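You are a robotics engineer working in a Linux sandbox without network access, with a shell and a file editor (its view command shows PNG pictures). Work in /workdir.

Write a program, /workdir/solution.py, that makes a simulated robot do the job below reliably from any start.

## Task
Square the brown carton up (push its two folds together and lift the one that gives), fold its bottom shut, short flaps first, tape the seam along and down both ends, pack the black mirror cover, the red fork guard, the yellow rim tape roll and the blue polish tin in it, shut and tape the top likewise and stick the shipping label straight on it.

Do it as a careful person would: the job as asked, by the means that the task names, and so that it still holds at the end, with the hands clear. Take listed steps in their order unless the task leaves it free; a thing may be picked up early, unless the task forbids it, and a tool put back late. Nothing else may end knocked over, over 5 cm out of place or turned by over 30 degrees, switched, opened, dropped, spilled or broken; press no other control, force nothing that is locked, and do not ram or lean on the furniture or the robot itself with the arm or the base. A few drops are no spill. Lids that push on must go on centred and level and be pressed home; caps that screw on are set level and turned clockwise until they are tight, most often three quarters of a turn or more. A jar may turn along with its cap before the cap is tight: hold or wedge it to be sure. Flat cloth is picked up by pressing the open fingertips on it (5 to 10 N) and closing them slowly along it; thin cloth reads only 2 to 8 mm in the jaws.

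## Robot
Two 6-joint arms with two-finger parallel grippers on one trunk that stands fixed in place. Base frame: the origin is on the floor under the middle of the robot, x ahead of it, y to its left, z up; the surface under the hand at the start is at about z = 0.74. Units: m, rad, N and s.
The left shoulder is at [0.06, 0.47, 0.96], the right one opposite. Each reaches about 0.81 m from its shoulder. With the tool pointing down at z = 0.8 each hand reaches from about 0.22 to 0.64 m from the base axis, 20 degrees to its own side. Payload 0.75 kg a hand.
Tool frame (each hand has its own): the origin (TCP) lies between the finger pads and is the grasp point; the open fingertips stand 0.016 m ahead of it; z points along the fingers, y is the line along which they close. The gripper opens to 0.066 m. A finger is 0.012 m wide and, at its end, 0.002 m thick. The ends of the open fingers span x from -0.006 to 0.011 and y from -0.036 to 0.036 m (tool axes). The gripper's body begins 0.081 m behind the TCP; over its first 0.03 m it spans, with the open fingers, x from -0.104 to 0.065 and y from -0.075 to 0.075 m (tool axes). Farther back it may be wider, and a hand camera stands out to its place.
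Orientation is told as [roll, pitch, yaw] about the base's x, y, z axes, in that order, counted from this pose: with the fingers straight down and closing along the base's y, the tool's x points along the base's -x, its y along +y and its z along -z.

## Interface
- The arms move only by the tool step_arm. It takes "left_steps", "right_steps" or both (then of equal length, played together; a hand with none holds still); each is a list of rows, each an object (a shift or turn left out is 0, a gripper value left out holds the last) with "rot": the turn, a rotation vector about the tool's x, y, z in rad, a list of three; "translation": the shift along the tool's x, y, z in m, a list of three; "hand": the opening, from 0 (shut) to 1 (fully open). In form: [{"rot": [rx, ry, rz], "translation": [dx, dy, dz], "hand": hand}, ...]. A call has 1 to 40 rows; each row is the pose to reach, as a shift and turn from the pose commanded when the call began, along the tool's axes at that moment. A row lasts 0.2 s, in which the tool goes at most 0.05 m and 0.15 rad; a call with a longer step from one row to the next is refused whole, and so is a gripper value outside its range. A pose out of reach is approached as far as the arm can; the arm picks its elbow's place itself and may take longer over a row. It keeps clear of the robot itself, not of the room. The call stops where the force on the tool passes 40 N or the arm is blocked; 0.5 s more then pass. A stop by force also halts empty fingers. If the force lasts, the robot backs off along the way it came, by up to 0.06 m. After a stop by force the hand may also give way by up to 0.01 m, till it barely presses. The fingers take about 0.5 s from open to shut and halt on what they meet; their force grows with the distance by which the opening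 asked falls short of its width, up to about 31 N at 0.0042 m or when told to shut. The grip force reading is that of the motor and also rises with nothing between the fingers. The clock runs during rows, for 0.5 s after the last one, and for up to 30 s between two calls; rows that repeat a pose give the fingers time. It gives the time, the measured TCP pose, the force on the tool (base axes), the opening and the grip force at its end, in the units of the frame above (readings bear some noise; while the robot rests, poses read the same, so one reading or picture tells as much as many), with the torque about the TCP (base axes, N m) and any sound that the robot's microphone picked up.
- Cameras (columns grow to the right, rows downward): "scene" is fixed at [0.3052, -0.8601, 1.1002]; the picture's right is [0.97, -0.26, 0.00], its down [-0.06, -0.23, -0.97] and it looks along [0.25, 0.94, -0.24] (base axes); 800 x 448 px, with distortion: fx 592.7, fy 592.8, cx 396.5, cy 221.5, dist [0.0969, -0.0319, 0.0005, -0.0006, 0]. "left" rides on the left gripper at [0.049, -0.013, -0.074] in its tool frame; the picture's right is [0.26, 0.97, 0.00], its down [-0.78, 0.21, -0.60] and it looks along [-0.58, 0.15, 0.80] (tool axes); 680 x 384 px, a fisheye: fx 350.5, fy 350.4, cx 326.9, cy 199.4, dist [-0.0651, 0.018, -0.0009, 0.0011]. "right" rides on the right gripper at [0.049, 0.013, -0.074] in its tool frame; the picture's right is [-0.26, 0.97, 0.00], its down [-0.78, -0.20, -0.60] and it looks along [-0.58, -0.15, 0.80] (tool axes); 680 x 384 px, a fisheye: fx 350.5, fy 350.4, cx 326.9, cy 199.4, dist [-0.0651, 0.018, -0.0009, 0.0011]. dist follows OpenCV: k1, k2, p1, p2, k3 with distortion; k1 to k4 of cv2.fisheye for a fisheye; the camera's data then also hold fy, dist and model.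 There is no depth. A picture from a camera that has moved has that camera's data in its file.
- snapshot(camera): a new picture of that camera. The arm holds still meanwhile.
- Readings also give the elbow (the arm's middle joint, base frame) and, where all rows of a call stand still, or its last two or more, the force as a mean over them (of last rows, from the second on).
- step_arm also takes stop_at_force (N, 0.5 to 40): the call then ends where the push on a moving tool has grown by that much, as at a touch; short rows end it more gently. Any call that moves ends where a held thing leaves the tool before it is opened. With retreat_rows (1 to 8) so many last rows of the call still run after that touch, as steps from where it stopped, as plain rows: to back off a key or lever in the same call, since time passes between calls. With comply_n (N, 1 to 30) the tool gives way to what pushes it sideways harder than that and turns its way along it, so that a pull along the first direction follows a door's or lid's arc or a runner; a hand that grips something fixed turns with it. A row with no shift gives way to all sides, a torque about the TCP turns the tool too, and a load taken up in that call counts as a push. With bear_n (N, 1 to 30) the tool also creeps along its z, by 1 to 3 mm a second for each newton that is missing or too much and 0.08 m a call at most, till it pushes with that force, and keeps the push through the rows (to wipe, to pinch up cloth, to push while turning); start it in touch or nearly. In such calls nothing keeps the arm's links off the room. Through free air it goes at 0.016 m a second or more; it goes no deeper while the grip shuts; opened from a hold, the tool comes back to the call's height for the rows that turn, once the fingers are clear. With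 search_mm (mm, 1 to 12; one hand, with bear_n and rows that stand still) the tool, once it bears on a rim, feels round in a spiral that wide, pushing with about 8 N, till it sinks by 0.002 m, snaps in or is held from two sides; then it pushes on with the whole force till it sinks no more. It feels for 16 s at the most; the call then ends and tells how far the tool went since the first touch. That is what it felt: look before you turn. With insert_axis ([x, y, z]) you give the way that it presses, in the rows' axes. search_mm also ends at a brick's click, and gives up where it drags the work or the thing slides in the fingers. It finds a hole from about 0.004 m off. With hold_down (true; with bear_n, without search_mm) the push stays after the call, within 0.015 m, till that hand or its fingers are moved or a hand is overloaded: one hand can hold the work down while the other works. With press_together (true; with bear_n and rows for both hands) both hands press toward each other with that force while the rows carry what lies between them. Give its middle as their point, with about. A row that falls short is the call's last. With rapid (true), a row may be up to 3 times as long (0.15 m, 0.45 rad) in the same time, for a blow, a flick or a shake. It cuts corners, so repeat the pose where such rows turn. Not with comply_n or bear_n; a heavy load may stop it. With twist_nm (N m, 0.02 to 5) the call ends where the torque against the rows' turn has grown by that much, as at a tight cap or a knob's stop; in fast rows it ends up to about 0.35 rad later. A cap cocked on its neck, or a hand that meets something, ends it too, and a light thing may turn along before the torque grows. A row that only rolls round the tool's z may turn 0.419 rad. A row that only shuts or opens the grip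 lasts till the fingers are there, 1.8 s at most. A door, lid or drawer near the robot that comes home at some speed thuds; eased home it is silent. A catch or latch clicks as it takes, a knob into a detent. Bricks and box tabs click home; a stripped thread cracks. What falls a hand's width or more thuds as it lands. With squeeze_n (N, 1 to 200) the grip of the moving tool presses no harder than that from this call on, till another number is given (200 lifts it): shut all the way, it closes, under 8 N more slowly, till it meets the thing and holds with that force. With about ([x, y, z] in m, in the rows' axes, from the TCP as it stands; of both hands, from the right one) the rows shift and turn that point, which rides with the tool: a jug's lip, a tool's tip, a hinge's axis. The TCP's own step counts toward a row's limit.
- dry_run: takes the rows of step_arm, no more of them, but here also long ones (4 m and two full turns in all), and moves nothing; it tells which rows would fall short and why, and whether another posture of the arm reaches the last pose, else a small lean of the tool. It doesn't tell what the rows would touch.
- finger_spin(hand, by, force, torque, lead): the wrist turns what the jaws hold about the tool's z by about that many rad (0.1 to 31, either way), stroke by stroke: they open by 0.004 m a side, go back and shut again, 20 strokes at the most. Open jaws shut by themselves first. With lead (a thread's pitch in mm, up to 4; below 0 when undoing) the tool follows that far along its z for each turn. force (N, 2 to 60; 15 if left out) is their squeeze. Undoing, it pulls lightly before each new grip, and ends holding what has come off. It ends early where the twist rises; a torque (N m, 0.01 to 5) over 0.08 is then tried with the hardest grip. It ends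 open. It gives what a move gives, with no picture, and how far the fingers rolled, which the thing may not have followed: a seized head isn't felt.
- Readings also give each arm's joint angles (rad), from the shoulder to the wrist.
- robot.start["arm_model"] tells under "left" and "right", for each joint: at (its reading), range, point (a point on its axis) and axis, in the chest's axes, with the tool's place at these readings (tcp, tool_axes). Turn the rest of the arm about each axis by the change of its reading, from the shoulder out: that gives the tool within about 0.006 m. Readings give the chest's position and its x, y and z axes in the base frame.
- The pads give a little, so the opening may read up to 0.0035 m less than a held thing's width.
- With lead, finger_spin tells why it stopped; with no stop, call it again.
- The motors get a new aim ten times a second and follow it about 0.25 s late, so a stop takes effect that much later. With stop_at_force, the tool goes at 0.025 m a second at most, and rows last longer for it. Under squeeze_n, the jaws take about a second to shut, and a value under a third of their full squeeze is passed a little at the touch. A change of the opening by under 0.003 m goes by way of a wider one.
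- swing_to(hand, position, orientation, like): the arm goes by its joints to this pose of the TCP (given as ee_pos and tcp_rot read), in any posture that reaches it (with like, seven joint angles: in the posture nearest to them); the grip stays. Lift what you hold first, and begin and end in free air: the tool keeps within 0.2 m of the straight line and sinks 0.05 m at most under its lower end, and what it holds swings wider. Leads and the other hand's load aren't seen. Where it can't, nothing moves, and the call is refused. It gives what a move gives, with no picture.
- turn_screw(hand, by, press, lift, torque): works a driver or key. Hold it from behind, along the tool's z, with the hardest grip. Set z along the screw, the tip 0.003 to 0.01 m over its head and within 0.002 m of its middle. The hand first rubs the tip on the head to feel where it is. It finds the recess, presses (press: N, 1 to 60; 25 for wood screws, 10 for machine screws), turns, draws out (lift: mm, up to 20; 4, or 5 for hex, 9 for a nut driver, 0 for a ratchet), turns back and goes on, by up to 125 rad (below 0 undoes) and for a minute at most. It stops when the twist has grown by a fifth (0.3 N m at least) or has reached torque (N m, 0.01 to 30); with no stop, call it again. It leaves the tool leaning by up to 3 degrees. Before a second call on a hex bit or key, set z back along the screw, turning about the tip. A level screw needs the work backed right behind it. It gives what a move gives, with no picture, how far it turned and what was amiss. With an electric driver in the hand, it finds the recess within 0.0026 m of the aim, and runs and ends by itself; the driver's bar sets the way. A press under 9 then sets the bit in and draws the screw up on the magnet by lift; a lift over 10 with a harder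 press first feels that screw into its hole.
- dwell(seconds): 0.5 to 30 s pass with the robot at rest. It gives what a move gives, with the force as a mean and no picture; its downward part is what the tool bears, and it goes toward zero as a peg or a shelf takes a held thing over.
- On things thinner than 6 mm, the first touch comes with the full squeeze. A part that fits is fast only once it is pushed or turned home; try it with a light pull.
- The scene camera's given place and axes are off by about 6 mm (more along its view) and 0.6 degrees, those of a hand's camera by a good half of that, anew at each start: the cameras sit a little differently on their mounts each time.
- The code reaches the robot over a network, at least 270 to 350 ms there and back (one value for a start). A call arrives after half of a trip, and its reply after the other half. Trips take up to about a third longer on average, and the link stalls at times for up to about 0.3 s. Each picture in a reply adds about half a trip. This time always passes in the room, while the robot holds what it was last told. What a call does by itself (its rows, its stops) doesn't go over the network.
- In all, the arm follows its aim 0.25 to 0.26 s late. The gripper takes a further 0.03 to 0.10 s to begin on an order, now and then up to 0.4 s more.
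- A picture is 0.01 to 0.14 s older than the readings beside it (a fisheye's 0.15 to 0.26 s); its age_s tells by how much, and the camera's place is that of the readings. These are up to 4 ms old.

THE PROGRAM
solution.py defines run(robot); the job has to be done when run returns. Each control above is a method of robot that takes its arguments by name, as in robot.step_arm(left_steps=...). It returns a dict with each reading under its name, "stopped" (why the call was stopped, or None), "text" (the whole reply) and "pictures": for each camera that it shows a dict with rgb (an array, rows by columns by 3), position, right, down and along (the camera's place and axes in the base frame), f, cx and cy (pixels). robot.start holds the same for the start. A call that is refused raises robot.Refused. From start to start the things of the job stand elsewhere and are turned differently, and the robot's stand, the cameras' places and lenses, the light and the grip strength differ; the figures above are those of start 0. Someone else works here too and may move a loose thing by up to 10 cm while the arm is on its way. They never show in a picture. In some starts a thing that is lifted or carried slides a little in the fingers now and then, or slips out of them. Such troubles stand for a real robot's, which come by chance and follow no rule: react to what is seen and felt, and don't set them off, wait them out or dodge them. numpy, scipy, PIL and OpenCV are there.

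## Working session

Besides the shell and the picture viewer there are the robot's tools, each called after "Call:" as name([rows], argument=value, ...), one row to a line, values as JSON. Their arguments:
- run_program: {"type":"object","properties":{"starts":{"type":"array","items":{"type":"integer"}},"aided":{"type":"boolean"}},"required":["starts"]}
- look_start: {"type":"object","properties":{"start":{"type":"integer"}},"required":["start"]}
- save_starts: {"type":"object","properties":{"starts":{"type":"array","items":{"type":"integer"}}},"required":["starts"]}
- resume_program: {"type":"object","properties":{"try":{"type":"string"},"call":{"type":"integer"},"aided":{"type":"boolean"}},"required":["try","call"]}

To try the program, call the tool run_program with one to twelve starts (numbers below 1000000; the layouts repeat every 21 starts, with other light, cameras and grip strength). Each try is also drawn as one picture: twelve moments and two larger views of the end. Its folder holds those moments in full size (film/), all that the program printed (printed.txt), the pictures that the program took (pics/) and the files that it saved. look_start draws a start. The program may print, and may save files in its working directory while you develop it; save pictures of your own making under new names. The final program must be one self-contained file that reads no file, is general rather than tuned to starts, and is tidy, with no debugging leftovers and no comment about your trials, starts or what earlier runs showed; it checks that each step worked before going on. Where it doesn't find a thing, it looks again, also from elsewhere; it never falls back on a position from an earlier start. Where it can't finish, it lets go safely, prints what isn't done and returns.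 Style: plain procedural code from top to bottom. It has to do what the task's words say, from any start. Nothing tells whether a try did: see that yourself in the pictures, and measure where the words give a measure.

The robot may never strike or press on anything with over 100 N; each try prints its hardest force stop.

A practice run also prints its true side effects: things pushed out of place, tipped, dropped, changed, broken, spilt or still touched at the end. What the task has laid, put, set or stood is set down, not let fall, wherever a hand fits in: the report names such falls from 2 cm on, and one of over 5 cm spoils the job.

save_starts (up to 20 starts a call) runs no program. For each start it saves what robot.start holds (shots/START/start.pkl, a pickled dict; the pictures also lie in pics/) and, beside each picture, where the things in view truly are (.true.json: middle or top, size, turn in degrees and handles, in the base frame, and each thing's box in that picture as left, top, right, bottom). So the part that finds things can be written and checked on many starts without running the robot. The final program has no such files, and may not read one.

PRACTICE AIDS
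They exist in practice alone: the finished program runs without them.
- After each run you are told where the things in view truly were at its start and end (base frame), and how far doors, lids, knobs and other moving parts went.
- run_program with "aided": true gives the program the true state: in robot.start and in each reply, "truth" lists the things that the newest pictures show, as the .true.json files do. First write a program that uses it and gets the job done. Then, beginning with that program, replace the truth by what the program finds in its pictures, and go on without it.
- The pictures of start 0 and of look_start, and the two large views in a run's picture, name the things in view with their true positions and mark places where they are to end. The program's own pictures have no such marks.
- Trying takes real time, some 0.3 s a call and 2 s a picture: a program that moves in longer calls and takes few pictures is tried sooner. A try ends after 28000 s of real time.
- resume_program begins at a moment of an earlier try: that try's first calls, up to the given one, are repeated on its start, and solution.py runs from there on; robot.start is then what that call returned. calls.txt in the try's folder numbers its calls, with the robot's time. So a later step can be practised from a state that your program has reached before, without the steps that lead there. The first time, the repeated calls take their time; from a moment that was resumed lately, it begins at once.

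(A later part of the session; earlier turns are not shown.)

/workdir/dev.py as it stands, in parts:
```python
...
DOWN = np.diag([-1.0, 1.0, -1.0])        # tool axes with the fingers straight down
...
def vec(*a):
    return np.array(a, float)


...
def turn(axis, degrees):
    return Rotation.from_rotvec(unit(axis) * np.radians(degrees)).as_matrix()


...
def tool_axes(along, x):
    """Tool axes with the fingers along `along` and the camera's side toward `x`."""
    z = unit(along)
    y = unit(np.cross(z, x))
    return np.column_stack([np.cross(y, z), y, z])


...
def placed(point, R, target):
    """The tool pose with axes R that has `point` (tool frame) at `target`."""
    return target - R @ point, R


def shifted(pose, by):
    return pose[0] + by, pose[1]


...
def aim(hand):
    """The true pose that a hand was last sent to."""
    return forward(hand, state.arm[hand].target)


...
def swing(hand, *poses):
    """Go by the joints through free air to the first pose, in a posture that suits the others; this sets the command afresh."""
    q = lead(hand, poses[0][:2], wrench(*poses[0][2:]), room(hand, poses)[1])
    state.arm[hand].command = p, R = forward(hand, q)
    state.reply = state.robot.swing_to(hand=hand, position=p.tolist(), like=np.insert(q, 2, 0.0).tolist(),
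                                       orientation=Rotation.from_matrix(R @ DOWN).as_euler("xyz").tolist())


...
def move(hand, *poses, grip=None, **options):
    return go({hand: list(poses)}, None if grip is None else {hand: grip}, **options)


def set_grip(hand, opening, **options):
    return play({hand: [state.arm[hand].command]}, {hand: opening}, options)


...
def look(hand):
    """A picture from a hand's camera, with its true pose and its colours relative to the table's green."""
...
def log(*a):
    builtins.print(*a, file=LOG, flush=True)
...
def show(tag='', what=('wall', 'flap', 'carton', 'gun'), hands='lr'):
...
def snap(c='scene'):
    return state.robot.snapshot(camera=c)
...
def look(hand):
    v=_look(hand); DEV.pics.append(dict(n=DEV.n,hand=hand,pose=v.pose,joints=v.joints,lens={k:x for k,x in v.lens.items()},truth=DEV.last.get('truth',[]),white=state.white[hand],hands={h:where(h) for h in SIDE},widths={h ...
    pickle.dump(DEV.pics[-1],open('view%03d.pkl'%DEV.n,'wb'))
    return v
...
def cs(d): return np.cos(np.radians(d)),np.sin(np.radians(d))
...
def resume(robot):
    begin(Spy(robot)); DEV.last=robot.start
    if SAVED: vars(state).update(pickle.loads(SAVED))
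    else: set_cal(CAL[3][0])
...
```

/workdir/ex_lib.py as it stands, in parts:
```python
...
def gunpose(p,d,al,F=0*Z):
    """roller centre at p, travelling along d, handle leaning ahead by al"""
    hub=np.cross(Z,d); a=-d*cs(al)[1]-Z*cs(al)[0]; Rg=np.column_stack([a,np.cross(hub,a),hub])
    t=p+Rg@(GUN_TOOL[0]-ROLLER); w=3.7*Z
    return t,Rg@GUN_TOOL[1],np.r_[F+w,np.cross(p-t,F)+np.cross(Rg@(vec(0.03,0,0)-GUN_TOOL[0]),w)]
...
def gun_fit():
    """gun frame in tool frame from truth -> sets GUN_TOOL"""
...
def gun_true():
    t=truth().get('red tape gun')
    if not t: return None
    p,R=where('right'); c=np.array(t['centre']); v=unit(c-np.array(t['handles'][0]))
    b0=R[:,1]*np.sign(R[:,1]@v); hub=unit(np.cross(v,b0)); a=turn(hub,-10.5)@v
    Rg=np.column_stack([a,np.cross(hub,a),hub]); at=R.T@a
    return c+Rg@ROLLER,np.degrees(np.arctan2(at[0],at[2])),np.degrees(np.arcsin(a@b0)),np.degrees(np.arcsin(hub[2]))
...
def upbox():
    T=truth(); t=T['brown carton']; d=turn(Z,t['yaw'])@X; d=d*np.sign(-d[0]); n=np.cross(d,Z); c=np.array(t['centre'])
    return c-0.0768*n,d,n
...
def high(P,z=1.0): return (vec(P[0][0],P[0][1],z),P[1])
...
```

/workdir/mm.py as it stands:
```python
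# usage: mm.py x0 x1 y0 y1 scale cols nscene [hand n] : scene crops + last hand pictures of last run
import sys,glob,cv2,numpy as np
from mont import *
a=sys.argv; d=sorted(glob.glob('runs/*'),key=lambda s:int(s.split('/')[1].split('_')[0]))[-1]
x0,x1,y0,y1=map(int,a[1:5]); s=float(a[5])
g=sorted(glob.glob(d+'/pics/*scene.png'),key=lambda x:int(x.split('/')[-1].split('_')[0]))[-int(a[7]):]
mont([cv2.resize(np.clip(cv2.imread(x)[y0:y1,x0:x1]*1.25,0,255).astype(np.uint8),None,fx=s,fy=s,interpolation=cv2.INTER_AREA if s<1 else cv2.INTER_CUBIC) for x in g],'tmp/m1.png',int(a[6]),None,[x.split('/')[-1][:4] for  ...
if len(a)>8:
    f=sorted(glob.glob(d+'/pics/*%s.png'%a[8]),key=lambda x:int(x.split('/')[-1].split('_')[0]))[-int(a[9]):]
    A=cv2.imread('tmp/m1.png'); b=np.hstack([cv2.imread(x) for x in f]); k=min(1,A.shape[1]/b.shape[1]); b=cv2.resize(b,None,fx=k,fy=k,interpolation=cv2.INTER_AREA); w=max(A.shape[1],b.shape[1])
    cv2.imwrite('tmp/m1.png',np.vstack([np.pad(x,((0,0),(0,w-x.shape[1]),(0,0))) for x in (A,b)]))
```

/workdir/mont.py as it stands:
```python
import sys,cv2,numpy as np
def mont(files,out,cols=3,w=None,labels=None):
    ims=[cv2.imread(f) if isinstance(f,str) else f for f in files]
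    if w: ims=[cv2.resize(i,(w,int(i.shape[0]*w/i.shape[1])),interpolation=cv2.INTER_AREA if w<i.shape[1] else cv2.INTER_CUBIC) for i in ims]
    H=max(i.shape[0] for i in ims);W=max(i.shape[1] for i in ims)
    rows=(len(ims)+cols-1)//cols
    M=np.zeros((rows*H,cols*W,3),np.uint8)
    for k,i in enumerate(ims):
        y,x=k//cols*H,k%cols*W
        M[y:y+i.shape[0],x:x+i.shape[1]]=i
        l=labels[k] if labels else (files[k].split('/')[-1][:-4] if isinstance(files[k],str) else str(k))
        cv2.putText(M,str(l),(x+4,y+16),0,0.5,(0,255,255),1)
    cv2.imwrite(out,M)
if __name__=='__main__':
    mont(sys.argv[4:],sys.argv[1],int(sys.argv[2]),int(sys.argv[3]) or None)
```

```bash
cd /workdir; cut -c1-230 runs/045_start3/log.txt; cp exp.py exp_topflaps.py; for r in 035 036; do echo == $r; sed -n '/^def run/,$p' runs/${r}_start3/solution.py | grep -v '^SAVED' | cut -c1-280; done; cat exp_tape2.py | cut -c1-280
```

```text
0.3
-0.13420751668647973
#339 near L e[1 0 0] F[-1 -1  2] w0 R e[0 1 3] F[-2 -2  0] w0 | BTF -42, carton [0.399, 0.058, 0.792] y-21 t90, FTF -33, LTF 0, RTF 1
#341 30 L e[-1  0  0] F[-5  7  1] w0 R e[ 6 -7 -6] F[12  4  0] w0 | BTF -42, carton [0.397, 0.056, 0.792] y-20 t90, FTF -33, LTF 27, RTF 23
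#343 60 L e[0 0 0] F[-5  6  4] w0 R e[ 3 -5 -5] F[8 3 1] w0 | BTF -42, carton [0.397, 0.056, 0.792] y-20 t90, FTF -33, LTF 56, RTF 57
#345 90 L e[1 1 0] F[-2  7  5] w0 R e[ 1 -3 -3] F[6 2 4] w0 | BTF -42, carton [0.397, 0.056, 0.792] y-20 t90, FTF -33, LTF 85, RTF 88
#347 145 L e[-1 -1  0] F[1 3 3] w0 R e[-1 -2 -2] F[-5  0  2] w0 | BTF -42, carton [0.397, 0.056, 0.792] y-20 t90, FTF -33, LTF 141, RTF 143
#349 back L e[ 0  1 -4] F[ 3 -5 -2] w0 R e[-1  0 -1] F[-6 -5 -1] w0 | BTF -42, carton [0.397, 0.056, 0.792] y-20 t90, FTF -33, LTF 85, RTF 89
#351 up L e[-1 -1 -3] F[ 0  0 -3] w0 R e[ 1 -1 -7] F[ 0 -1 -3] w0 | BTF -42, carton [0.397, 0.056, 0.792] y-20 t90, FTF -33, LTF 85, RTF 89
#355 near L e[-1 -1 -1] F[-5  2  1] w0 R e[-1 -1  0] F[-3 -3  1] w0 | BTF -42, carton [0.397, 0.056, 0.792] y-20 t90, FTF -33, LTF 85, RTF 89
#357 0 L e[-6 -4 -3] F[-3  6  0] w0 R e[0 2 1] F[-4 -6  0] w0 | BTF 2, carton [0.392, 0.053, 0.794] y-19 t91, FTF 5, LTF 85, RTF 89
#359 30 L e[-2  1 -3] F[-4  9  2] w0 R e[-1  0 -1] F[-4 -6  1] w0 | BTF 31, carton [0.392, 0.049, 0.793] y-20 t90, FTF 27, LTF 85, RTF 89
#361 90 L e[0 0 0] F[0 1 7] w0 R e[-1  0 -1] F[-3 -5  6] w0 | BTF 86, carton [0.392, 0.049, 0.792] y-20 t90, FTF 85, LTF 89, RTF 89
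#363 back L e[-1  1 -5] F[ 4 -5 -1] w0 R e[ 0  1 -1] F[ 3  4 -3] w0 | BTF 51, carton [0.393, 0.049, 0.792] y-20 t90, FTF 52, LTF 88, RTF 89
#365 up L e[ 2  1 -5] F[ 0  0 -3] w0 R e[ 0  1 -1] F[-1  0 -4] w0 | BTF 51, carton [0.393, 0.049, 0.792] y-20 t90, FTF 52, LTF 88, RTF 89
== 035
def run(robot):
    resume(robot)
    W=('bottom flap','carton')
    c=vec(0.357,-0.034,0.9205); d=turn(Z,160)@X; n=np.cross(d,Z); e=c-d*0.1085; f=c+d*0.1085; r=0.012
    for h,s in SIDE.items(): swing(h,(vec(0.33,0.3*s,1.02),DOWN))
    g=vec(0.364,-0.271,0.769); Rg=turn(Z,10)
    def pick(el,h=0): return g+Rg@vec(-0.036,-0.018,-0.006+h),Rg@tool_axes(vec(cs(el)[0],0,-cs(el)[1]),X)
    swing('right',pick(80,0.12),pick(80)); move('right',pick(80,0.03),grip=1); move('right',pick(80),pace=0.012)
    set_grip('right',0,squeeze_n=12); look('right'); gun_fit()
    move('right',(*pick(80,0.04),2*Z),(*pick(80,0.15),3.7*Z),pace=0.012,rest=2); look('right'); snap(); gun_fit()
    set_grip('right',0,squeeze_n=200); look('right'); gun_fit()
    def L(h,F=0,at=0.06,yaw=0):
        dd=turn(Z,yaw)@d
        return (*placed(vec(0.0094,0,0.016),tool_axes(-dd*cs(50)[0]-Z*cs(50)[1],dd),c+at*d+h*Z),-F*Z)
    def S(h,F=0,y=0.055): return (*placed(vec(0.0094,0,0.016),tool_axes(-n*cs(35)[0]-Z*cs(35)[1],n),c+y*n+h*Z),-F*Z)
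    swing('left',shifted(L(0.1),0.05*n),L(0)); move('left',L(0.05),grip=1); move('left',L(0,3),L(0,12),pace=0.012); look('left'); snap(); show('hold',W)
    P=gunpose(e-d*0.05+0.06*Z-0.08*n,d,0); swing('right',P,gunpose(e,d,0),gunpose(f,d,50))
    def step(tag,*P,pace=0.01,fit=False):
        ok=move('right',*P,pace=pace,rest=2); look('left'); snap(); show(tag,W,'r'); look('right')
        p,el,sk,tl=gun_true(); log('      roller d %.0f n %.0f z %.0f  el %.1f skew %.1f tilt %.1f'%((p-e)@d*1e3,(p-e)@n*1e3,(p-e)[2]*1e3,el,sk,tl))
        if fit: gun_fit()
        if not ok: raise Trouble
    try:
        step('over',gunpose(e-d*0.04+0.03*Z,d,0),pace=0.03,fit=True)
        step('near',gunpose(e-d*0.035-0.055*Z,d,0),pace=0.02)
        step('press',gunpose(e-d*0.0-0.055*Z,d,0,4*d))
        step('up',gunpose(e-d*0.0-0.01*Z,d,0,4*d))
        step('corner',gunpose(e-d*0.008+0.014*Z,d,0,1*d),gunpose(e+0.006*d+0.014*Z,d,0),gunpose(e+0.008*d+0.01*Z,d,0,-8*Z))
        step('top',gunpose(e+0.09*d+0.01*Z,d,5,-8*Z))
        move('left',L(0),L(0.03,0,0.08),pace=0.01); snap(); show('let go',W)
        move('left',shifted(L(0.04,0,0.06,-45),0.09*n),S(0.03,0,0.07)); move('left',S(0),S(0,12),pace=0.012); snap(); show('side',W)
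        step('top',gunpose(e+0.16*d+0.01*Z,d,35,-8*Z))
        step('top',gunpose(f-0.01*d+0.01*Z,d,50,-8*Z))
        step('corner',gunpose(f+0.008*d+0.008*Z,d,50,-3*Z-2*d),gunpose(f+0.008*d-0.01*Z,d,50,-4*d))
        step('down',gunpose(f+0.008*d-0.055*Z,d,50,-4*d))
        for al in (38,26):
            step('cut',gunpose(f+0.008*d-0.055*Z,d,al,-3*d))
        step('off',gunpose(f+0.035*d-0.055*Z,d,30),gunpose(f+0.035*d+0.03*Z,d,30))
        move('left',S(0),S(0.08,0,0.1)); snap(); show('free',W); log(truth().keys())
    except Trouble: pass
BASE=122
== 036
def run(robot):
    global GUN_TOOL
    resume(robot)
    W=('bottom flap','carton')
    c=vec(0.357,-0.034,0.9205); d=turn(Z,160)@X; n=np.cross(d,Z); e=c-d*0.1085; f=c+d*0.1085; r=0.012
    def L(h,F=0,at=0.06,yaw=0):
        dd=turn(Z,yaw)@d
        return (*placed(vec(0.0094,0,0.016),tool_axes(-dd*cs(50)[0]-Z*cs(50)[1],dd),c+at*d+h*Z),-F*Z)
    def S(h,F=0,y=0.055): return (*placed(vec(0.0094,0,0.016),tool_axes(-n*cs(35)[0]-Z*cs(35)[1],n),c+y*n+h*Z),-F*Z)
    def step(tag,*P,pace=0.01,fit=False):
        ok=move('right',*P,pace=pace,rest=2); look('left'); snap(); show(tag,W,'r'); look('right')
        p,el,sk,tl=gun_true(); log('      roller d %.0f n %.0f z %.0f  el %.1f skew %.1f tilt %.1f'%((p-e)@d*1e3,(p-e)@n*1e3,(p-e)[2]*1e3,el,sk,tl))
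        if fit: gun_fit()
        if not ok: raise Trouble
    look('right'); gun_fit()
    try:
        step('press',gunpose(e-d*0.0-0.055*Z,d,0,4*d))
        step('up',gunpose(e-d*0.0-0.01*Z,d,0,4*d))
        step('corner',gunpose(e+0.002*Z,d,0,3*d))
        step('corner',gunpose(e+0.012*Z,d,0,3*d))
        step('corner',gunpose(e+0.02*d+0.012*Z,d,0,2*d-2*Z))
        step('top',gunpose(e+0.045*d+0.012*Z,d,0,2*d-6*Z))
        step('top',gunpose(e+0.08*d+0.012*Z,d,5,2*d-6*Z))
        move('left',L(0),L(0.03,0,0.08),pace=0.01); snap(); show('let go',W)
        move('left',shifted(L(0.04,0,0.06,-45),0.09*n),S(0.03,0,0.07)); move('left',S(0),S(0,12),pace=0.012); snap(); show('side',W)
        step('top',gunpose(e+0.15*d+0.012*Z,d,35,2*d-6*Z))
        step('top',gunpose(f-0.01*d+0.012*Z,d,50,2*d-6*Z))
        step('corner',gunpose(f+0.012*d+0.008*Z,d,50,2*d-4*Z))
        step('corner',gunpose(f+0.012*d-0.01*Z,d,50,-2*Z))
        step('down',gunpose(f+0.008*d-0.025*Z,d,50,-3*d-2*Z))
        step('down',gunpose(f+0.008*d-0.055*Z,d,50,-4*d-2*Z))
        for al in (38,26):
            step('cut',gunpose(f+0.008*d-0.055*Z,d,al,-3*d))
        step('off',gunpose(f+0.035*d-0.055*Z,d,30),gunpose(f+0.035*d+0.03*Z,d,30))
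        move('left',S(0),S(0.08,0,0.1)); snap(); show('free',W)
    except Trouble: pass
BASE=147
def run(robot):
    global GUN_TOOL
    resume(robot)
    W=('carton',)
    c=vec(0.357,-0.034,0.9205); d=turn(Z,160)@X; n=np.cross(d,Z); e=c-d*0.1085; f=c+d*0.1085; r=0.012
    def step(tag,*P,pace=0.01,fit=False):
        ok=move('right',*P,pace=pace,rest=2); look('left'); snap(); show(tag,W,'r'); look('right')
        p,el,sk,tl=gun_true(); log('      roller d %.0f n %.0f z %.0f  el %.1f skew %.1f tilt %.1f'%((p-f)@d*1e3,(p-e)@n*1e3,(p-e)[2]*1e3,el,sk,tl))
        if fit: gun_fit()
        if not ok: raise Trouble
    GUN_TOOL=(vec(-51.2,-17.2,-20.6)/1000,tool_axes(vec(cs(43)[0],0,-cs(43)[1]),X))
    A=66
    try:
        step('top',gunpose(f-0.03*d+0.012*Z,d,A,-4*Z),gunpose(f-0.005*d+0.012*Z,d,A,-4*Z))
        step('corner',gunpose(f+0.018*d+0.010*Z,d,A,-2*Z))
        step('corner',gunpose(f+0.02*d-0.005*Z,d,A))
        step('corner',gunpose(f+0.01*d-0.007*Z,d,A,-3*d))
        step('down',gunpose(f+0.008*d-0.035*Z,d,A,-4*d))
        step('down',gunpose(f+0.008*d-0.055*Z,d,A,-4*d))
        for al in (50,42,34):
            step('cut',gunpose(f+0.008*d-0.055*Z,d,al,-3*d))
        step('off',gunpose(f+0.035*d-0.055*Z,d,35),gunpose(f+0.035*d+0.03*Z,d,35))
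    except Trouble: pass
    move('left',shifted(aim('left'),0.08*Z))
    move('right',shifted(aim('right'),vec(0.1,-0.25,0.05)))
    move('left',(vec(0.26,0.12,1.04),turn(Z,-40)@turn(Y,-25)@DOWN),rest=2); look('left')
    move('left',(vec(0.21,0.05,0.99),turn(Z,-20)@turn(Y,-10)@DOWN),rest=2); look('left')
```

```bash
cd /workdir; cat >> ex_lib.py <<'E'
def tape_dev(c,d,g,yaw,detail=True):
    W=('top flap','carton') if c[2]<0.9 else ('bottom flap','carton')
    n=np.cross(d,Z); e=c-d*0.1085; f=c+d*0.1085
    Rg=turn(Z,yaw)
    def pick(el,h=0,a=-0.036): return g+Rg@vec(a,-0.018,-0.006+h),Rg@tool_axes(vec(cs(el)[0],0,-cs(el)[1]),X)
    move('right',high(aim('right')),high(shifted(aim('right'),-0.15*Y)))
    swing('right',pick(80,0.2),pick(80)); move('right',pick(80,0.03),grip=1); move('right',pick(80),pace=0.012)
    set_grip('right',0,squeeze_n=12)
    move('right',(*pick(80,0.04),2*Z),(*pick(80,0.15),3.7*Z),pace=0.012,rest=2)
    set_grip('right',0,squeeze_n=200); look('right'); gun_fit()
    def L(h,F=0,at=0.06,yaw=0):
        dd=turn(Z,yaw)@d
        return (*placed(vec(0.0094,0,0.016),tool_axes(-dd*cs(50)[0]-Z*cs(50)[1],dd),c+at*d+h*Z),-F*Z)
    def S(h,F=0,y=0.055): return (*placed(vec(0.0094,0,0.016),tool_axes(-n*cs(35)[0]-Z*cs(35)[1],n),c+y*n+h*Z),-F*Z)
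    swing('left',shifted(L(0.12),0.05*n),L(0)); move('left',L(0.06),grip=1); move('left',L(0,3),L(0,12),pace=0.012); look('left'); snap(); show('hold',W)
    P=gunpose(e-d*0.04+0.06*Z-0.08*n,d,0); swing('right',P,gunpose(e,d,0),gunpose(f,d,66))
    def step(tag,*P,pace=0.01,fit=False):
        ok=move('right',*P,pace=pace,rest=2); look('left'); snap(); show(tag,W,'r'); look('right')
        p,el,sk,tl=gun_true(); log('      roller d %.0f n %.0f z %.0f  el %.1f skew %.1f tilt %.1f'%((p-e)@d*1e3,(p-e)@n*1e3,(p-e)[2]*1e3,el,sk,tl))
        if fit: gun_fit()
        if not ok: raise Trouble
    A=66
    step('over',gunpose(e-d*0.035+0.03*Z,d,8),pace=0.03,fit=True)
    step('near',gunpose(e-d*0.03-0.055*Z,d,3),pace=0.02)
    step('press',gunpose(e-0.055*Z,d,3,4*d))
    step('corner',gunpose(e-0.01*Z,d,8,4*d),gunpose(e+0.002*Z,d,8,3*d),gunpose(e+0.012*Z,d,8,3*d),gunpose(e+0.02*d+0.012*Z,d,8,2*d-2*Z))
    step('top',gunpose(e+0.045*d+0.012*Z,d,8,-5*Z),gunpose(e+0.08*d+0.012*Z,d,8,-5*Z))
    move('left',L(0),L(0.03,0,0.08),pace=0.01)
    move('left',shifted(L(0.04,0,0.06,-45),0.09*n),S(0.03,0,0.07)); move('left',S(0),S(0,12),pace=0.012); snap(); show('side',W)
    step('top',gunpose(e+0.15*d+0.012*Z,d,35,-5*Z),gunpose(f-0.03*d+0.012*Z,d,A,-4*Z),gunpose(f-0.005*d+0.012*Z,d,A,-4*Z))
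    step('corner',gunpose(f+0.018*d+0.010*Z,d,A,-2*Z),gunpose(f+0.02*d-0.005*Z,d,A),gunpose(f+0.01*d-0.007*Z,d,A,-3*d))
    step('down',gunpose(f+0.008*d-0.035*Z,d,A,-4*d),gunpose(f+0.008*d-0.055*Z,d,A,-4*d))
    step('cut',gunpose(f+0.008*d-0.055*Z,d,34,-3*d))
    step('off',gunpose(f+0.03*d-0.055*Z,d,35),gunpose(f+0.03*d+0.04*Z,d,35))
    move('left',S(0),S(0.1,0,0.12))
    move('right',shifted(aim('right'),vec(0.1,-0.25,0.05)))
    move('right',(*pick(70,0.2,-0.04),3.7*Z),(*pick(70,0.11,-0.04),3.7*Z))
    set_grip('right',0,squeeze_n=14)
    move('right',(*pick(72,0.02,-0.04),2*Z),pick(72,0,-0.04),pace=0.01,rest=1)
    set_grip('right',1,squeeze_n=200)
    move('right',pick(72,0.2,-0.04)); snap(); show('done',W+('gun',))
E
cat > exp.py <<'E'
def run(robot):
    resume(robot)
    snap(); c,d,n=upbox(); c[2]=0.849
    try: tape_dev(c,d,vec(0.368,-0.277,0.769),8)
    except Trouble: return
    move('left',(vec(0.26,0.12,1.0),turn(Z,-40)@turn(Y,-25)@DOWN),rest=2); look('left')
E
./mk 045 367
```

```text
no saved state
```

Call:
resume_program(try="045_start3", call=367, aided=true)

```text
start 3: the program ran to its end; ended at 851 s after 69 calls; force stops 0; side effects: none; picture: runs/046_start3/film.png
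truly, at the start (base frame, m): brown carton middle [0.38, 0.145, 0.742], turned -90.0 degrees; black mirror cover middle [0.309, 0.455, 0.755], turned -99.0 degrees; brown carton inside top [0.335, 0.145, 0.818], turned -90.0 degrees; red fork guard middle [0.476, 0.427, 0.753], turned 81.0 degrees; yellow rim tape roll middle [0.571, 0.298, 0.75], turned 113.0 degrees; blue polish tin middle [0.444, 0.308, 0.754], turned 96.0 degrees; shipping label middle [0.535, -0.185, 0.815], turned -90.0 degrees; brown carton back bottom flap middle [0.291, -0.005, 0.751], turned to 0.0 degrees (shut 90.0, open 0.0); brown carton right bottom flap middle [0.295, -0.035, 0.744], turned to -0.0 degrees (shut 90.0, open 0.0); brown carton back wall middle [0.38, -0.005, 0.751], turned to 178.0 degrees (shut 90.0, open 0.0); brown carton right wall middle [0.38, -0.035, 0.744], turned to 2.0 degrees (shut 90.0, open 0.0); brown carton front bottom flap middle [0.291, 0.145, 0.742], turned to 0.0 degrees (shut 90.0, open 0.0); brown carton left bottom flap middle [0.295, 0.175, 0.748], turned to 0.0 degrees (shut 90.0, open 0.0); brown carton back top flap middle [0.469, -0.005, 0.751], turned to 0.0 degrees (shut 90.0, open 0.0); brown carton right top flap middle [0.465, -0.035, 0.744], turned to -0.0 degrees (shut 90.0, open 0.0); brown carton left wall middle [0.38, 0.175, 0.748], turned to 2.0 degrees (shut 90.0, open 0.0)
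truly, at the end (base frame, m): brown carton middle [0.396, 0.048, 0.792], turned -19.0 degrees; shipping label middle [0.535, -0.185, 0.815], turned -90.0 degrees; brown carton left top flap middle [0.308, -0.002, 0.839], turned to 90.0 degrees (shut 90.0, open 0.0); red tape gun middle [0.368, -0.283, 0.769], turned 7.0 degrees; brown carton front top flap middle [0.384, 0.011, 0.843], turned to 90.3 degrees (shut 90.0, open 0.0); brown carton left wall middle [0.272, 0.009, 0.792], turned to 88.8 degrees (shut 90.0, open 0.0); brown carton back top flap middle [0.361, -0.063, 0.843], turned to 90.0 degrees (shut 90.0, open 0.0); brown carton back wall middle [0.349, -0.099, 0.792], turned to 91.2 degrees (shut 90.0, open 0.0); brown carton right top flap middle [0.437, -0.049, 0.839], turned to 90.0 degrees (shut 90.0, open 0.0); label feeder middle [0.561, -0.185, 0.777], turned -90.0 degrees; brown carton back bottom flap middle [0.361, -0.063, 0.742], turned to 90.0 degrees (shut 90.0, open 0.0); brown carton right wall middle [0.473, -0.061, 0.792], turned to 88.8 degrees (shut 90.0, open 0.0); red tail lamp middle [0.391, -0.604, 0.76], turned -90.0 degrees; red tail lens middle [0.233, -0.615, 0.752], turned -90.0 degrees; red lamp lead middle [0.325, -0.658, 0.761]; lead board middle [0.417, -0.642, 0.749], turned -90.0 degrees
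truly, parts that move: brown carton back bottom flap turns from 90 (shut) to 0 (open) degrees: 0 at the start, 0 to 90 on the way, 90 at the end; brown carton right bottom flap turns from 90 (shut) to 0 (open) degrees: -0 at the start, -0 to 89.9 on the way, 89.7 at the end; brown carton back wall turns from 90 (shut) to 0 (open) degrees: 178 at the start, 91.1 to 178 on the way, 91.2 at the end; brown carton right wall turns from 90 (shut) to 0 (open) degrees: 2 at the start, 2 to 88.9 on the way, 88.8 at the end; brown carton front bottom flap turns from 90 (shut) to 0 (open) degrees: 0 at the start, 0 to 90.2 on the way, 90 at the end; brown carton left bottom flap turns from 90 (shut) to 0 (open) degrees: 0 at the start, 0 to 89.9 on the way, 89.7 at the end; brown carton back top flap turns from 90 (shut) to 0 (open) degrees: 0 at the start, -42.4 to 90.3 on the way, 90 at the end; brown carton right top flap turns from 90 (shut) to 0 (open) degrees: -0 at the start, -0 to 147.7 on the way, 90 at the end
```

```bash
cd /workdir; cut -c1-200 runs/046_start3/log.txt; tail -2 runs/046_start3/calls.txt; python3 mm.py 150 600 60 400 0.8 4 8 left 1
```

```text
   gun el 42.1 skew 9.4 [-45.9 -12.6  -7.1] roller [ 0.488 -0.312  0.8  ]
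#381 hold L e[-1 -1 -5] F[ 3 -6 12] w66 R e[-1  2  0] F[ 0  0 -7] w22 | BTF 90, carton [0.392, 0.049, 0.792] y-20 t90, FTF 90, LTF 89, RTF 89
#385 over R e[-2  2  3] F[-5 -4 -6] w22 | BTF 90, carton [0.392, 0.049, 0.792] y-20 t90, FTF 90, LTF 90, RTF 90
      roller d -39 n -11 z 29  el 42.2 skew 0.1 tilt -0.2
   gun el 42.2 skew 10.6 [-51.  -17.4 -20.3] roller [ 0.501 -0.084  0.878]
#389 near R e[0 1 4] F[ 1  1 -2] w22 | BTF 90, carton [0.392, 0.049, 0.792] y-20 t90, FTF 90, LTF 90, RTF 90
      roller d -29 n 4 z -53  el 41.8 skew -0.7 tilt -0.9
   !! #391 ['heard: rip']
#393 press R e[ 1  1 -3] F[12  4 -4] w23 | BTF 90, carton [0.392, 0.049, 0.792] y-20 t90, FTF 90, LTF 90, RTF 90
      roller d -14 n 4 z -61  el 41.7 skew 6.4 tilt -0.6
   !! #395 ['heard: snap, rip, rip']
#397 corner R e[-7  7 -2] F[ 5  4 -1] w22 | BTF 90, carton [0.392, 0.049, 0.792] y-20 t90, FTF 90, LTF 90, RTF 90
      roller d 36 n 6 z 8  el 42.3 skew -0.4 tilt -0.2
   !! #399 ['heard: rip, rip']
#401 top R e[ 3 -1 -2] F[6 5 3] w22 | BTF 90, carton [0.392, 0.049, 0.792] y-20 t90, FTF 90, LTF 90, RTF 90
      roller d 74 n 0 z 8  el 42.5 skew 0.1 tilt 0.3
#406 side L e[-1  2 -5] F[ 2 -1 14] w66 R e[ 2 -1 -2] F[4 3 0] w22 | BTF 90, carton [0.392, 0.049, 0.792] y-20 t90, FTF 90, LTF 90, RTF 90
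   !! #407 ['heard: rip, rip, rip']
#409 top R e[ 1 -1 -2] F[ 2 -7  0] w22 | BTF 90, carton [0.392, 0.049, 0.792] y-20 t90, FTF 90, LTF 90, RTF 90
      roller d 207 n 3 z 9  el 42.9 skew 1.0 tilt -0.4
   !! #411 ['heard: rip']
#413 corner R e[-1  2  2] F[-7  9 -4] w22 | BTF 90, carton [0.392, 0.049, 0.792] y-20 t90, FTF 90, LTF 90, RTF 90
      roller d 220 n 1 z 3  el 44.5 skew -0.5 tilt 2.3
#417 down R e[-14   9  22] F[-8  3  9] w23 | BTF 90, carton [0.392, 0.049, 0.792] y-20 t90, FTF 90, LTF 90, RTF 90
      roller d 221 n 2 z 2  el 48.0 skew 6.2 tilt 2.5
   !! #419 ['heard: snap']
#421 cut R e[-2  5 20] F[-4  4  4] w22 | BTF 90, carton [0.396, 0.048, 0.792] y-19 t90, FTF 90, LTF 90, RTF 90
      roller d 220 n -15 z -28  el 51.8 skew -1.3 tilt 7.0
#425 off R e[-2  1 -5] F[ 0  0 -7] w22 | BTF 90, carton [0.396, 0.048, 0.792] y-19 t90, FTF 90, LTF 90, RTF 90
      roller d 245 n -11 z 39  el 46.5 skew -0.2 tilt 4.4
#434 done L e[3 0 0] F[ 2 -1 -1] w66 R e[ 0 -2  0] F[ 0  0 -3] w66 | BTF 90, carton [0.396, 0.048, 0.792] y-19 t90, FTF 90, LTF 90, gun [0.368, -0.283, 0.769] y7 t0, RTF 90
435 850.1 s step_arm
436 850.4 s snapshot
```

View /workdir/tmp/m1.png

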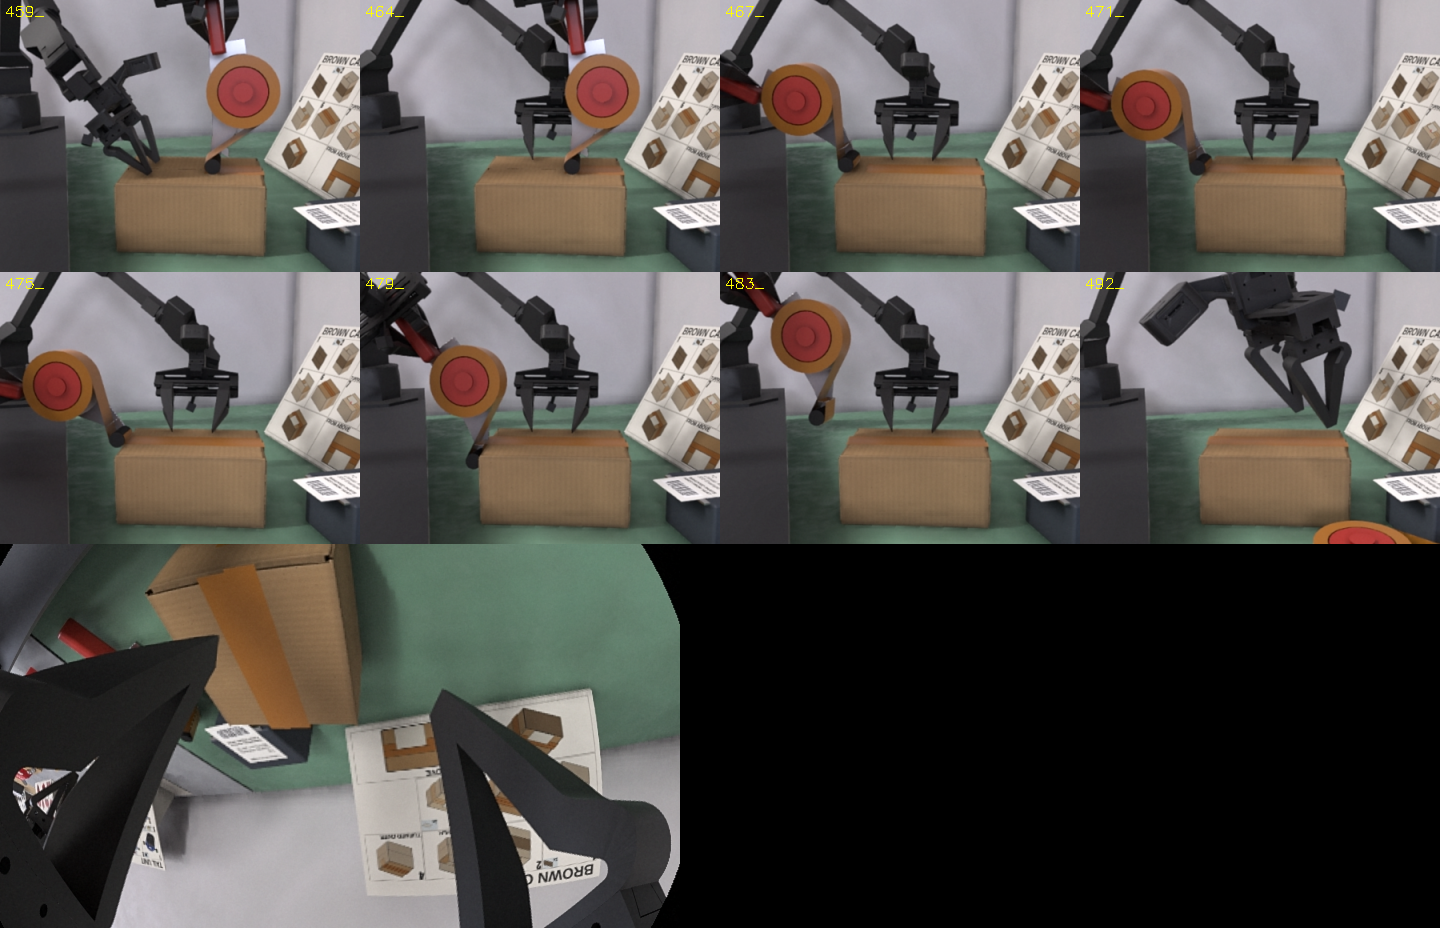

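```bash
cd /workdir; ls runs/046_start3/pics/*.png | xargs -n1 basename | tr '\n' ' '; grep -v '^ *$' runs/036_start3/log.txt | cut -c1-110 | head -24;  cut -c1-110 runs/039_start3/log.txt; python3 - <<'E'
import glob,cv2,numpy as np
from mont import *
d='runs/046_start3/pics/'
S=sorted(glob.glob(d+'*scene.png'))
def crop(f,x,y,w=130,h=150,s=2.6): return cv2.resize(np.clip(cv2.imread(f)[y:y+h,x:x+w]*1.4,0,255).astype(np.uint8),None,fx=s,fy=s,interpolation=cv2.INTER_CUBIC)
A=[crop(f,420,220) for f in S[-11:-7]]+[crop(f,240,190) for f in S[-5:-1]]
mont(A,'tmp/m1.png',4,None,[x.split('/')[-1][:4] for x in S[-11:-7]+S[-5:-1]])
E
```

```text
425_scene.png 426_scene.png 434_right.png 438_left.png 439_scene.png 442_left.png 443_scene.png 444_right.png 446_left.png 447_scene.png 448_right.png 450_left.png 451_scene.png 452_right.png 454_left.png 455_scene.png 456_right.png 458_left.png 459_scene.png 460_right.png 464_scene.png 466_left.png 467_scene.png 468_right.png 470_left.png 471_scene.png 472_right.png 474_left.png 475_scene.png 476_right.png 478_left.png 479_scene.png 480_right.png 482_left.png 483_scene.png 484_right.png 492_scene.png 494_left.png    gun el 41.7 skew 10.6 [-51.2 -17.2 -20.6] roller [ 0.492 -0.083  0.868]
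#151 press R e[ 2  0 -3] F[14  4 -2] w23 | BBF 90, carton [0.385, 0.04, 0.866] y160 t90, FBF 90, LBF 90, RBF 9
      roller d -14 n 2 z -61  el 41.5 skew 6.1 tilt -0.0
   !! #153 ['heard: rip']
#155 up R e[0 0 2] F[ -4  -9 -10] w23 | BBF 90, carton [0.385, 0.04, 0.867] y160 t90, FBF 90, LBF 90, RBF 90
      roller d -12 n 1 z -11  el 41.8 skew 6.1 tilt 0.1
#159 corner R e[-3  1  6] F[-5 -5 -6] w23 | BBF 90, carton [0.385, 0.04, 0.866] y160 t90, FBF 90, LBF 90, RBF 
      roller d -7 n 2 z 4  el 42.0 skew 5.3 tilt -0.2
#163 corner R e[-10   8   2] F[ -8  -7 -10] w22 | BBF 90, carton [0.385, 0.04, 0.866] y160 t90, FBF 90, LBF 90
      roller d 22 n 4 z 12  el 42.1 skew 0.1 tilt 0.2
   !! #165 ['heard: rip']
#167 corner R e[-7  8 -1] F[8 7 4] w22 | BBF 90, carton [0.385, 0.04, 0.866] y160 t90, FBF 90, LBF 90, RBF 90
      roller d 34 n 4 z 10  el 42.3 skew 0.6 tilt 0.5
   !! #169 ['heard: rip']
#171 top R e[-5  5 -1] F[7 5 6] w22 | BBF 90, carton [0.385, 0.04, 0.866] y160 t90, FBF 90, LBF 90, RBF 90
      roller d 54 n 3 z 10  el 42.4 skew 0.7 tilt 0.3
   !! #173 ['heard: rip']
#175 top R e[-6  5  0] F[6 5 6] w22 | BBF 90, carton [0.385, 0.04, 0.866] y160 t90, FBF 90, LBF 90, RBF 90
      roller d 93 n 2 z 9  el 42.6 skew -0.0 tilt 0.7
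#178 let go L e[ 0  0 -5] F[ 2 -6 -2] w66 R e[-6  5  0] F[5 5 6] w22 | BBF 90, carton [0.385, 0.04, 0.866] y16
#181 side L e[-1  0 -2] F[ 0 -1 17] w66 R e[-7  5  0] F[4 3 4] w22 | BBF 90, carton [0.385, 0.04, 0.866] y160 
   !! #182 ['heard: rip, rip']
#184 top R e[-6  3  2] F[ 1 -1  5] w22 | BBF 90, carton [0.385, 0.04, 0.866] y160 t90, FBF 90, LBF 90, RBF 90
      roller d 159 n 1 z 11  el 43.8 skew 0.8 tilt 0.2
   !! #185 ['heard: rip']
#187 top R e[ 2  0 -3] F[ 1 -9 -2] w22 | carton [0.385, 0.04, 0.866] y160 t90
      roller d -11 n 2 z 11  el 44.2 skew 1.7 tilt -0.1
#191 corner R e[-1  0 -4] F[ 2 -8 -5] w22 | carton [0.385, 0.04, 0.866] y160 t90
      roller d 16 n 3 z 4  el 43.6 skew -0.2 tilt 0.6
#195 corner R e[1 0 1] F[ 0  0 -2] w22 | carton [0.385, 0.04, 0.866] y160 t90
      roller d 14 n 3 z -2  el 43.7 skew -0.0 tilt 1.2
   !! #197 ['heard: rip']
#199 corner R e[-6  1 -5] F[-8  9 -6] w22 | carton [0.385, 0.04, 0.866] y160 t90
      roller d 11 n -2 z -11  el 45.2 skew -2.0 tilt 3.0
   !! #201 ['heard: rip']
#203 down R e[-5  1  3] F[-6  2 -1] w22 | carton [0.385, 0.039, 0.866] y160 t90
      roller d 13 n -3 z -36  el 45.8 skew -3.4 tilt 2.6
   !! #205 ['heard: rip']
#207 down R e[-5  1  3] F[-7  3 -1] w22 | carton [0.385, 0.039, 0.866] y160 t90
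      roller d 12 n -5 z -57  el 46.2 skew -4.1 tilt 2.9
#211 cut R e[-2  2 -3] F[-5  8 -5] w22 | carton [0.385, 0.039, 0.866] y160 t90
      roller d 13 n -6 z -63  el 46.4 skew -5.2 tilt 3.9
   !! #213 ['heard: snap']
#215 cut R e[-2  2 -3] F[-4  8 -4] w22 | carton [0.385, 0.039, 0.866] y160 t90
      roller d 11 n -6 z -62  el 45.8 skew -4.6 tilt 3.9
#219 cut R e[-4  3  2] F[-5  9 -3] w22 | carton [0.385, 0.039, 0.866] y160 t90
      roller d 15 n -1 z -56  el 45.4 skew -4.7 tilt 2.9
#223 off R e[-1  2 -5] F[ 0  0 -7] w22 | carton [0.385, 0.039, 0.866] y160 t90
      roller d 34 n 6 z 20  el 43.0 skew -1.4 tilt 0.8
```

View /workdir/tmp/m1.png

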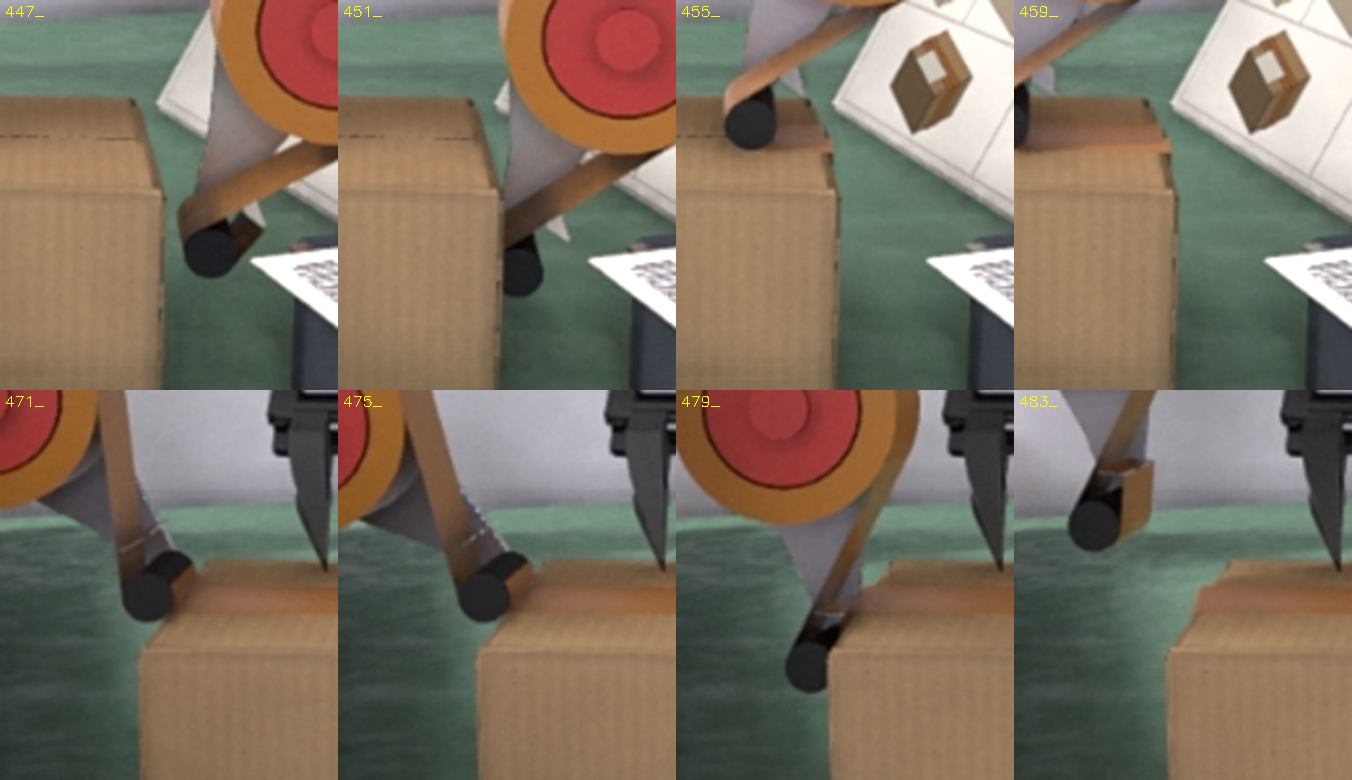

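```bash
cd /workdir; for r in 037 038; do echo == $r; grep "step('" runs/${r}_start3/solution.py | cut -c1-150; cut -c1-80 runs/${r}_start3/log.txt | grep -v '^#'; done; ls runs/039_start3/pics/*left.png | tail -3;  python3 - <<'E'
import glob,cv2,numpy as np
from mont import *
A=[cv2.imread(f) for r in ('038','039') for f in sorted(glob.glob('runs/%s_start3/pics/*left.png'%r))[-2:]]
mont(A,'tmp/m1.png',2,None,None)
E
```

```text
== 037
== 038
        step('top',gunpose(f-0.03*d+0.012*Z,d,A,-4*Z))
        step('top',gunpose(f-0.005*d+0.012*Z,d,A,-4*Z))
        step('corner',gunpose(f+0.006*d+0.008*Z,d,A,-1*d-3*Z))
        step('corner',gunpose(f+0.012*d-0.002*Z,d,A,-2*d-2*Z))
        step('corner',gunpose(f+0.012*d-0.015*Z,d,A,-3*d-1*Z))
        step('down',gunpose(f+0.008*d-0.035*Z,d,A,-4*d))
        step('down',gunpose(f+0.008*d-0.055*Z,d,A,-4*d))
            step('cut',gunpose(f+0.008*d-0.055*Z,d,al,-3*d))
        step('off',gunpose(f+0.035*d-0.055*Z,d,35),gunpose(f+0.035*d+0.03*Z,d,35))
   !! #185 ['heard: rip']
      roller d -36 n 2 z 12  el 43.8 skew 2.2 tilt -0.4
      roller d -11 n 3 z 11  el 43.9 skew 1.9 tilt -0.2
      roller d -6 n 3 z 12  el 43.8 skew 2.0 tilt 0.4
   !! #197 ['heard: rip']
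      roller d -4 n 4 z 10  el 43.7 skew 1.4 tilt 0.9
      roller d -11 n 7 z 12  el 43.6 skew 2.0 tilt 1.0
   !! #205 ['heard: rip']
      roller d -27 n 8 z 12  el 43.6 skew 4.8 tilt 1.7
      roller d -32 n 6 z 13  el 45.5 skew 8.4 tilt 2.2
   !! #213 ['heard: rip']
      roller d -45 n 3 z 13  el 47.4 skew 10.5 tilt 2.8
      roller d -52 n 2 z 12  el 48.2 skew 10.6 tilt 3.3
   !! #221 ['heard: rip']
      roller d -60 n 4 z 12  el 48.2 skew 11.2 tilt 2.8
   !! #225 ['heard: rip, snap']
      roller d 53 n -39 z 26  el 55.7 skew -5.8 tilt 10.6
runs/039_start3/pics/260_left.png
runs/039_start3/pics/266_left.png
runs/039_start3/pics/268_left.png
```

View /workdir/tmp/m1.png

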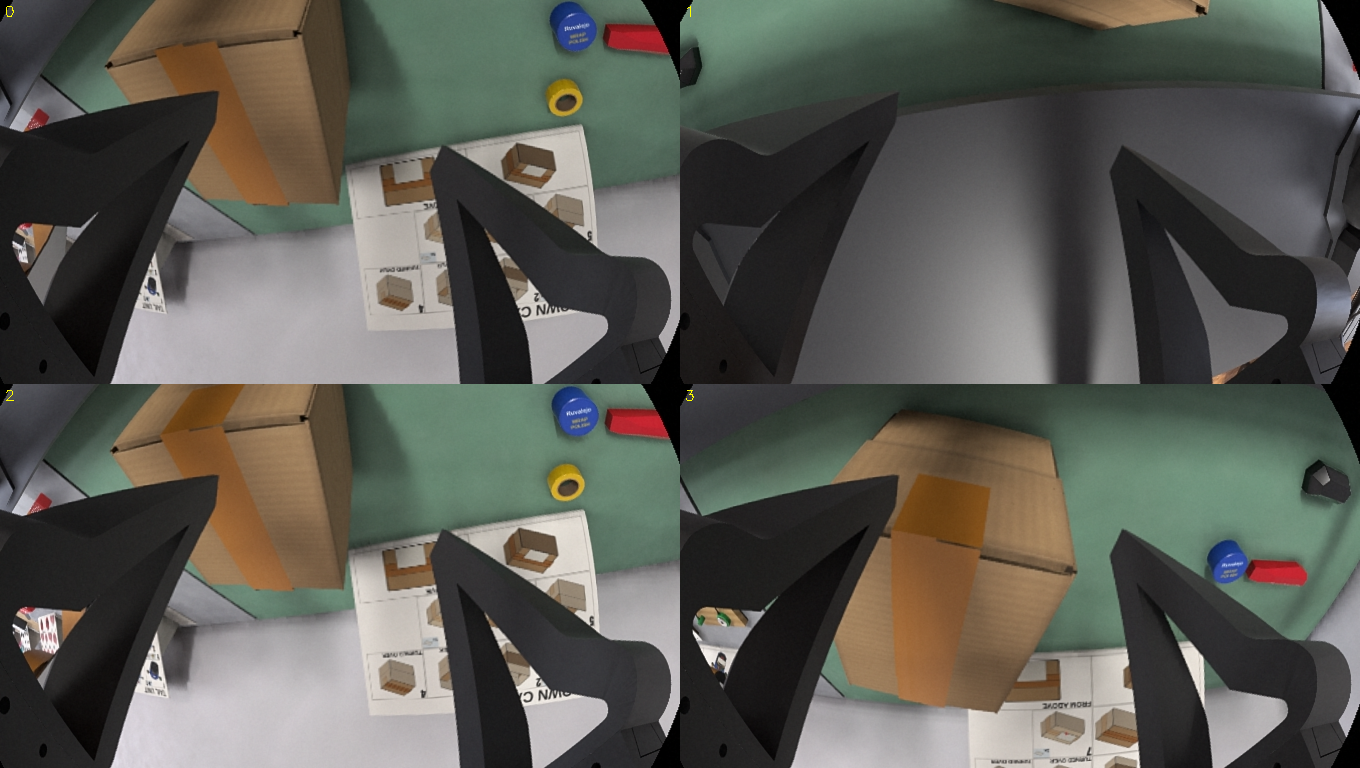

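```bash
cd /workdir; ls -d runs/03[3-9]*; cut -c1-90 runs/036_start3/log.txt | sed -n '22,60p' | paste - - - 2>/dev/null | head -0; sed -n '22,60p' runs/036_start3/log.txt | cut -c1-70; ls runs/037_start3; sed -n '/^def run/,$p' runs/037_start3/solution.py | grep -v '^SAVED' | cut -c1-200; cat runs/037_start3/printed.txt | tail -5
```

```text
runs/033_start3
runs/034_start3
runs/035_start3
runs/036_start3
runs/037_start3
runs/038_start3
runs/039_start3
   !! #182 ['heard: rip, rip']
#184 top R e[-6  3  2] F[ 1 -1  5] w22 | BBF 90, carton [0.385, 0.04, 
      roller d 159 n 1 z 11  el 43.8 skew 0.8 tilt 0.2
   !! #186 ['heard: rip, rip']
#188 top R e[-16   3 -10] F[ 0 -4 -4] w22 | BBF 90, carton [0.385, 0.0
      roller d 234 n -4 z -10  el 44.5 skew -0.5 tilt 0.8
#192 corner R e[-12   2 -10] F[ 1 -6 -5] w22 | BBF 90, carton [0.385, 
      roller d 249 n -5 z -11  el 44.5 skew -0.4 tilt 1.3
#196 corner R e[-1  0 -4] F[ 0 -1 -2] w22 | BBF 90, carton [0.385, 0.0
      roller d 228 n -6 z -15  el 44.5 skew 0.3 tilt 2.2
#200 down R e[-2 -1 -4] F[-3  3 -2] w22 | BBF 90, carton [0.385, 0.04,
      roller d 230 n -9 z -35  el 45.1 skew -3.2 tilt 3.5
#204 down R e[ 1 -1 -2] F[-5  2 -2] w22 | BBF 90, carton [0.385, 0.039
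      roller d 229 n -10 z -65  el 45.3 skew -4.6 tilt 3.7
   !! #206 ['heard: snap']
#208 cut R e[-2  3  1] F[-5  9 -4] w23 | BBF 90, carton [0.385, 0.039,
      roller d 231 n -4 z -59  el 44.9 skew -5.3 tilt 3.5
#212 cut R e[-8  4  7] F[-5 10  0] w23 | BBF 90, carton [0.385, 0.039,
      roller d 241 n -2 z -54  el 45.0 skew -5.7 tilt 2.6
#216 off R e[-1  1 -2] F[ 0 -5 -8] w23 | BBF 90, carton [0.385, 0.039,
      roller d 262 n 1 z 21  el 42.6 skew -5.0 tilt 1.3
#219 free L e[ 1  0 -4] F[ 1  0 -3] w66 R e[-1  1 -1] F[ 0 -4 -7] w23 
calls.txt
film
film.png
log.txt
pics
printed.txt
servo.pkl
solution.py
state_220.pkl
state_221.pkl
state_222.pkl
state_223.pkl
state_224.pkl
state_225.pkl
state_226.pkl
state_227.pkl
state_228.pkl
state_229.pkl
state_230.pkl
state_231.pkl
state_232.pkl
view005.pkl
view009.pkl
view013.pkl
def run(robot):
    resume(robot)
    c=vec(0.357,-0.034,0.9205); d=turn(Z,160)@X; n=np.cross(d,Z); e=c-d*0.1085; f=c+d*0.1085; r=0.012
    move('right',shifted(aim('right'),vec(0.1,-0.2,0.05)))
    for at,t in ((c+0.2*Z+0.05*n,c),(f+0.09*d+0.1*n+0.06*Z,f-0.03*Z),(e-0.1*d+0.12*n+0.08*Z,e-0.03*Z)):
        try:
            move('left',shifted(aim('left'),vec(0,0,1.06-aim('left')[0][2])))
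            P=aimcam('left',at,t); swing('left',shifted(P,0.06*Z),P); move('left',P,rest=2); look('left')
        except robot.Refused as x: log(x)
BASE=219
```

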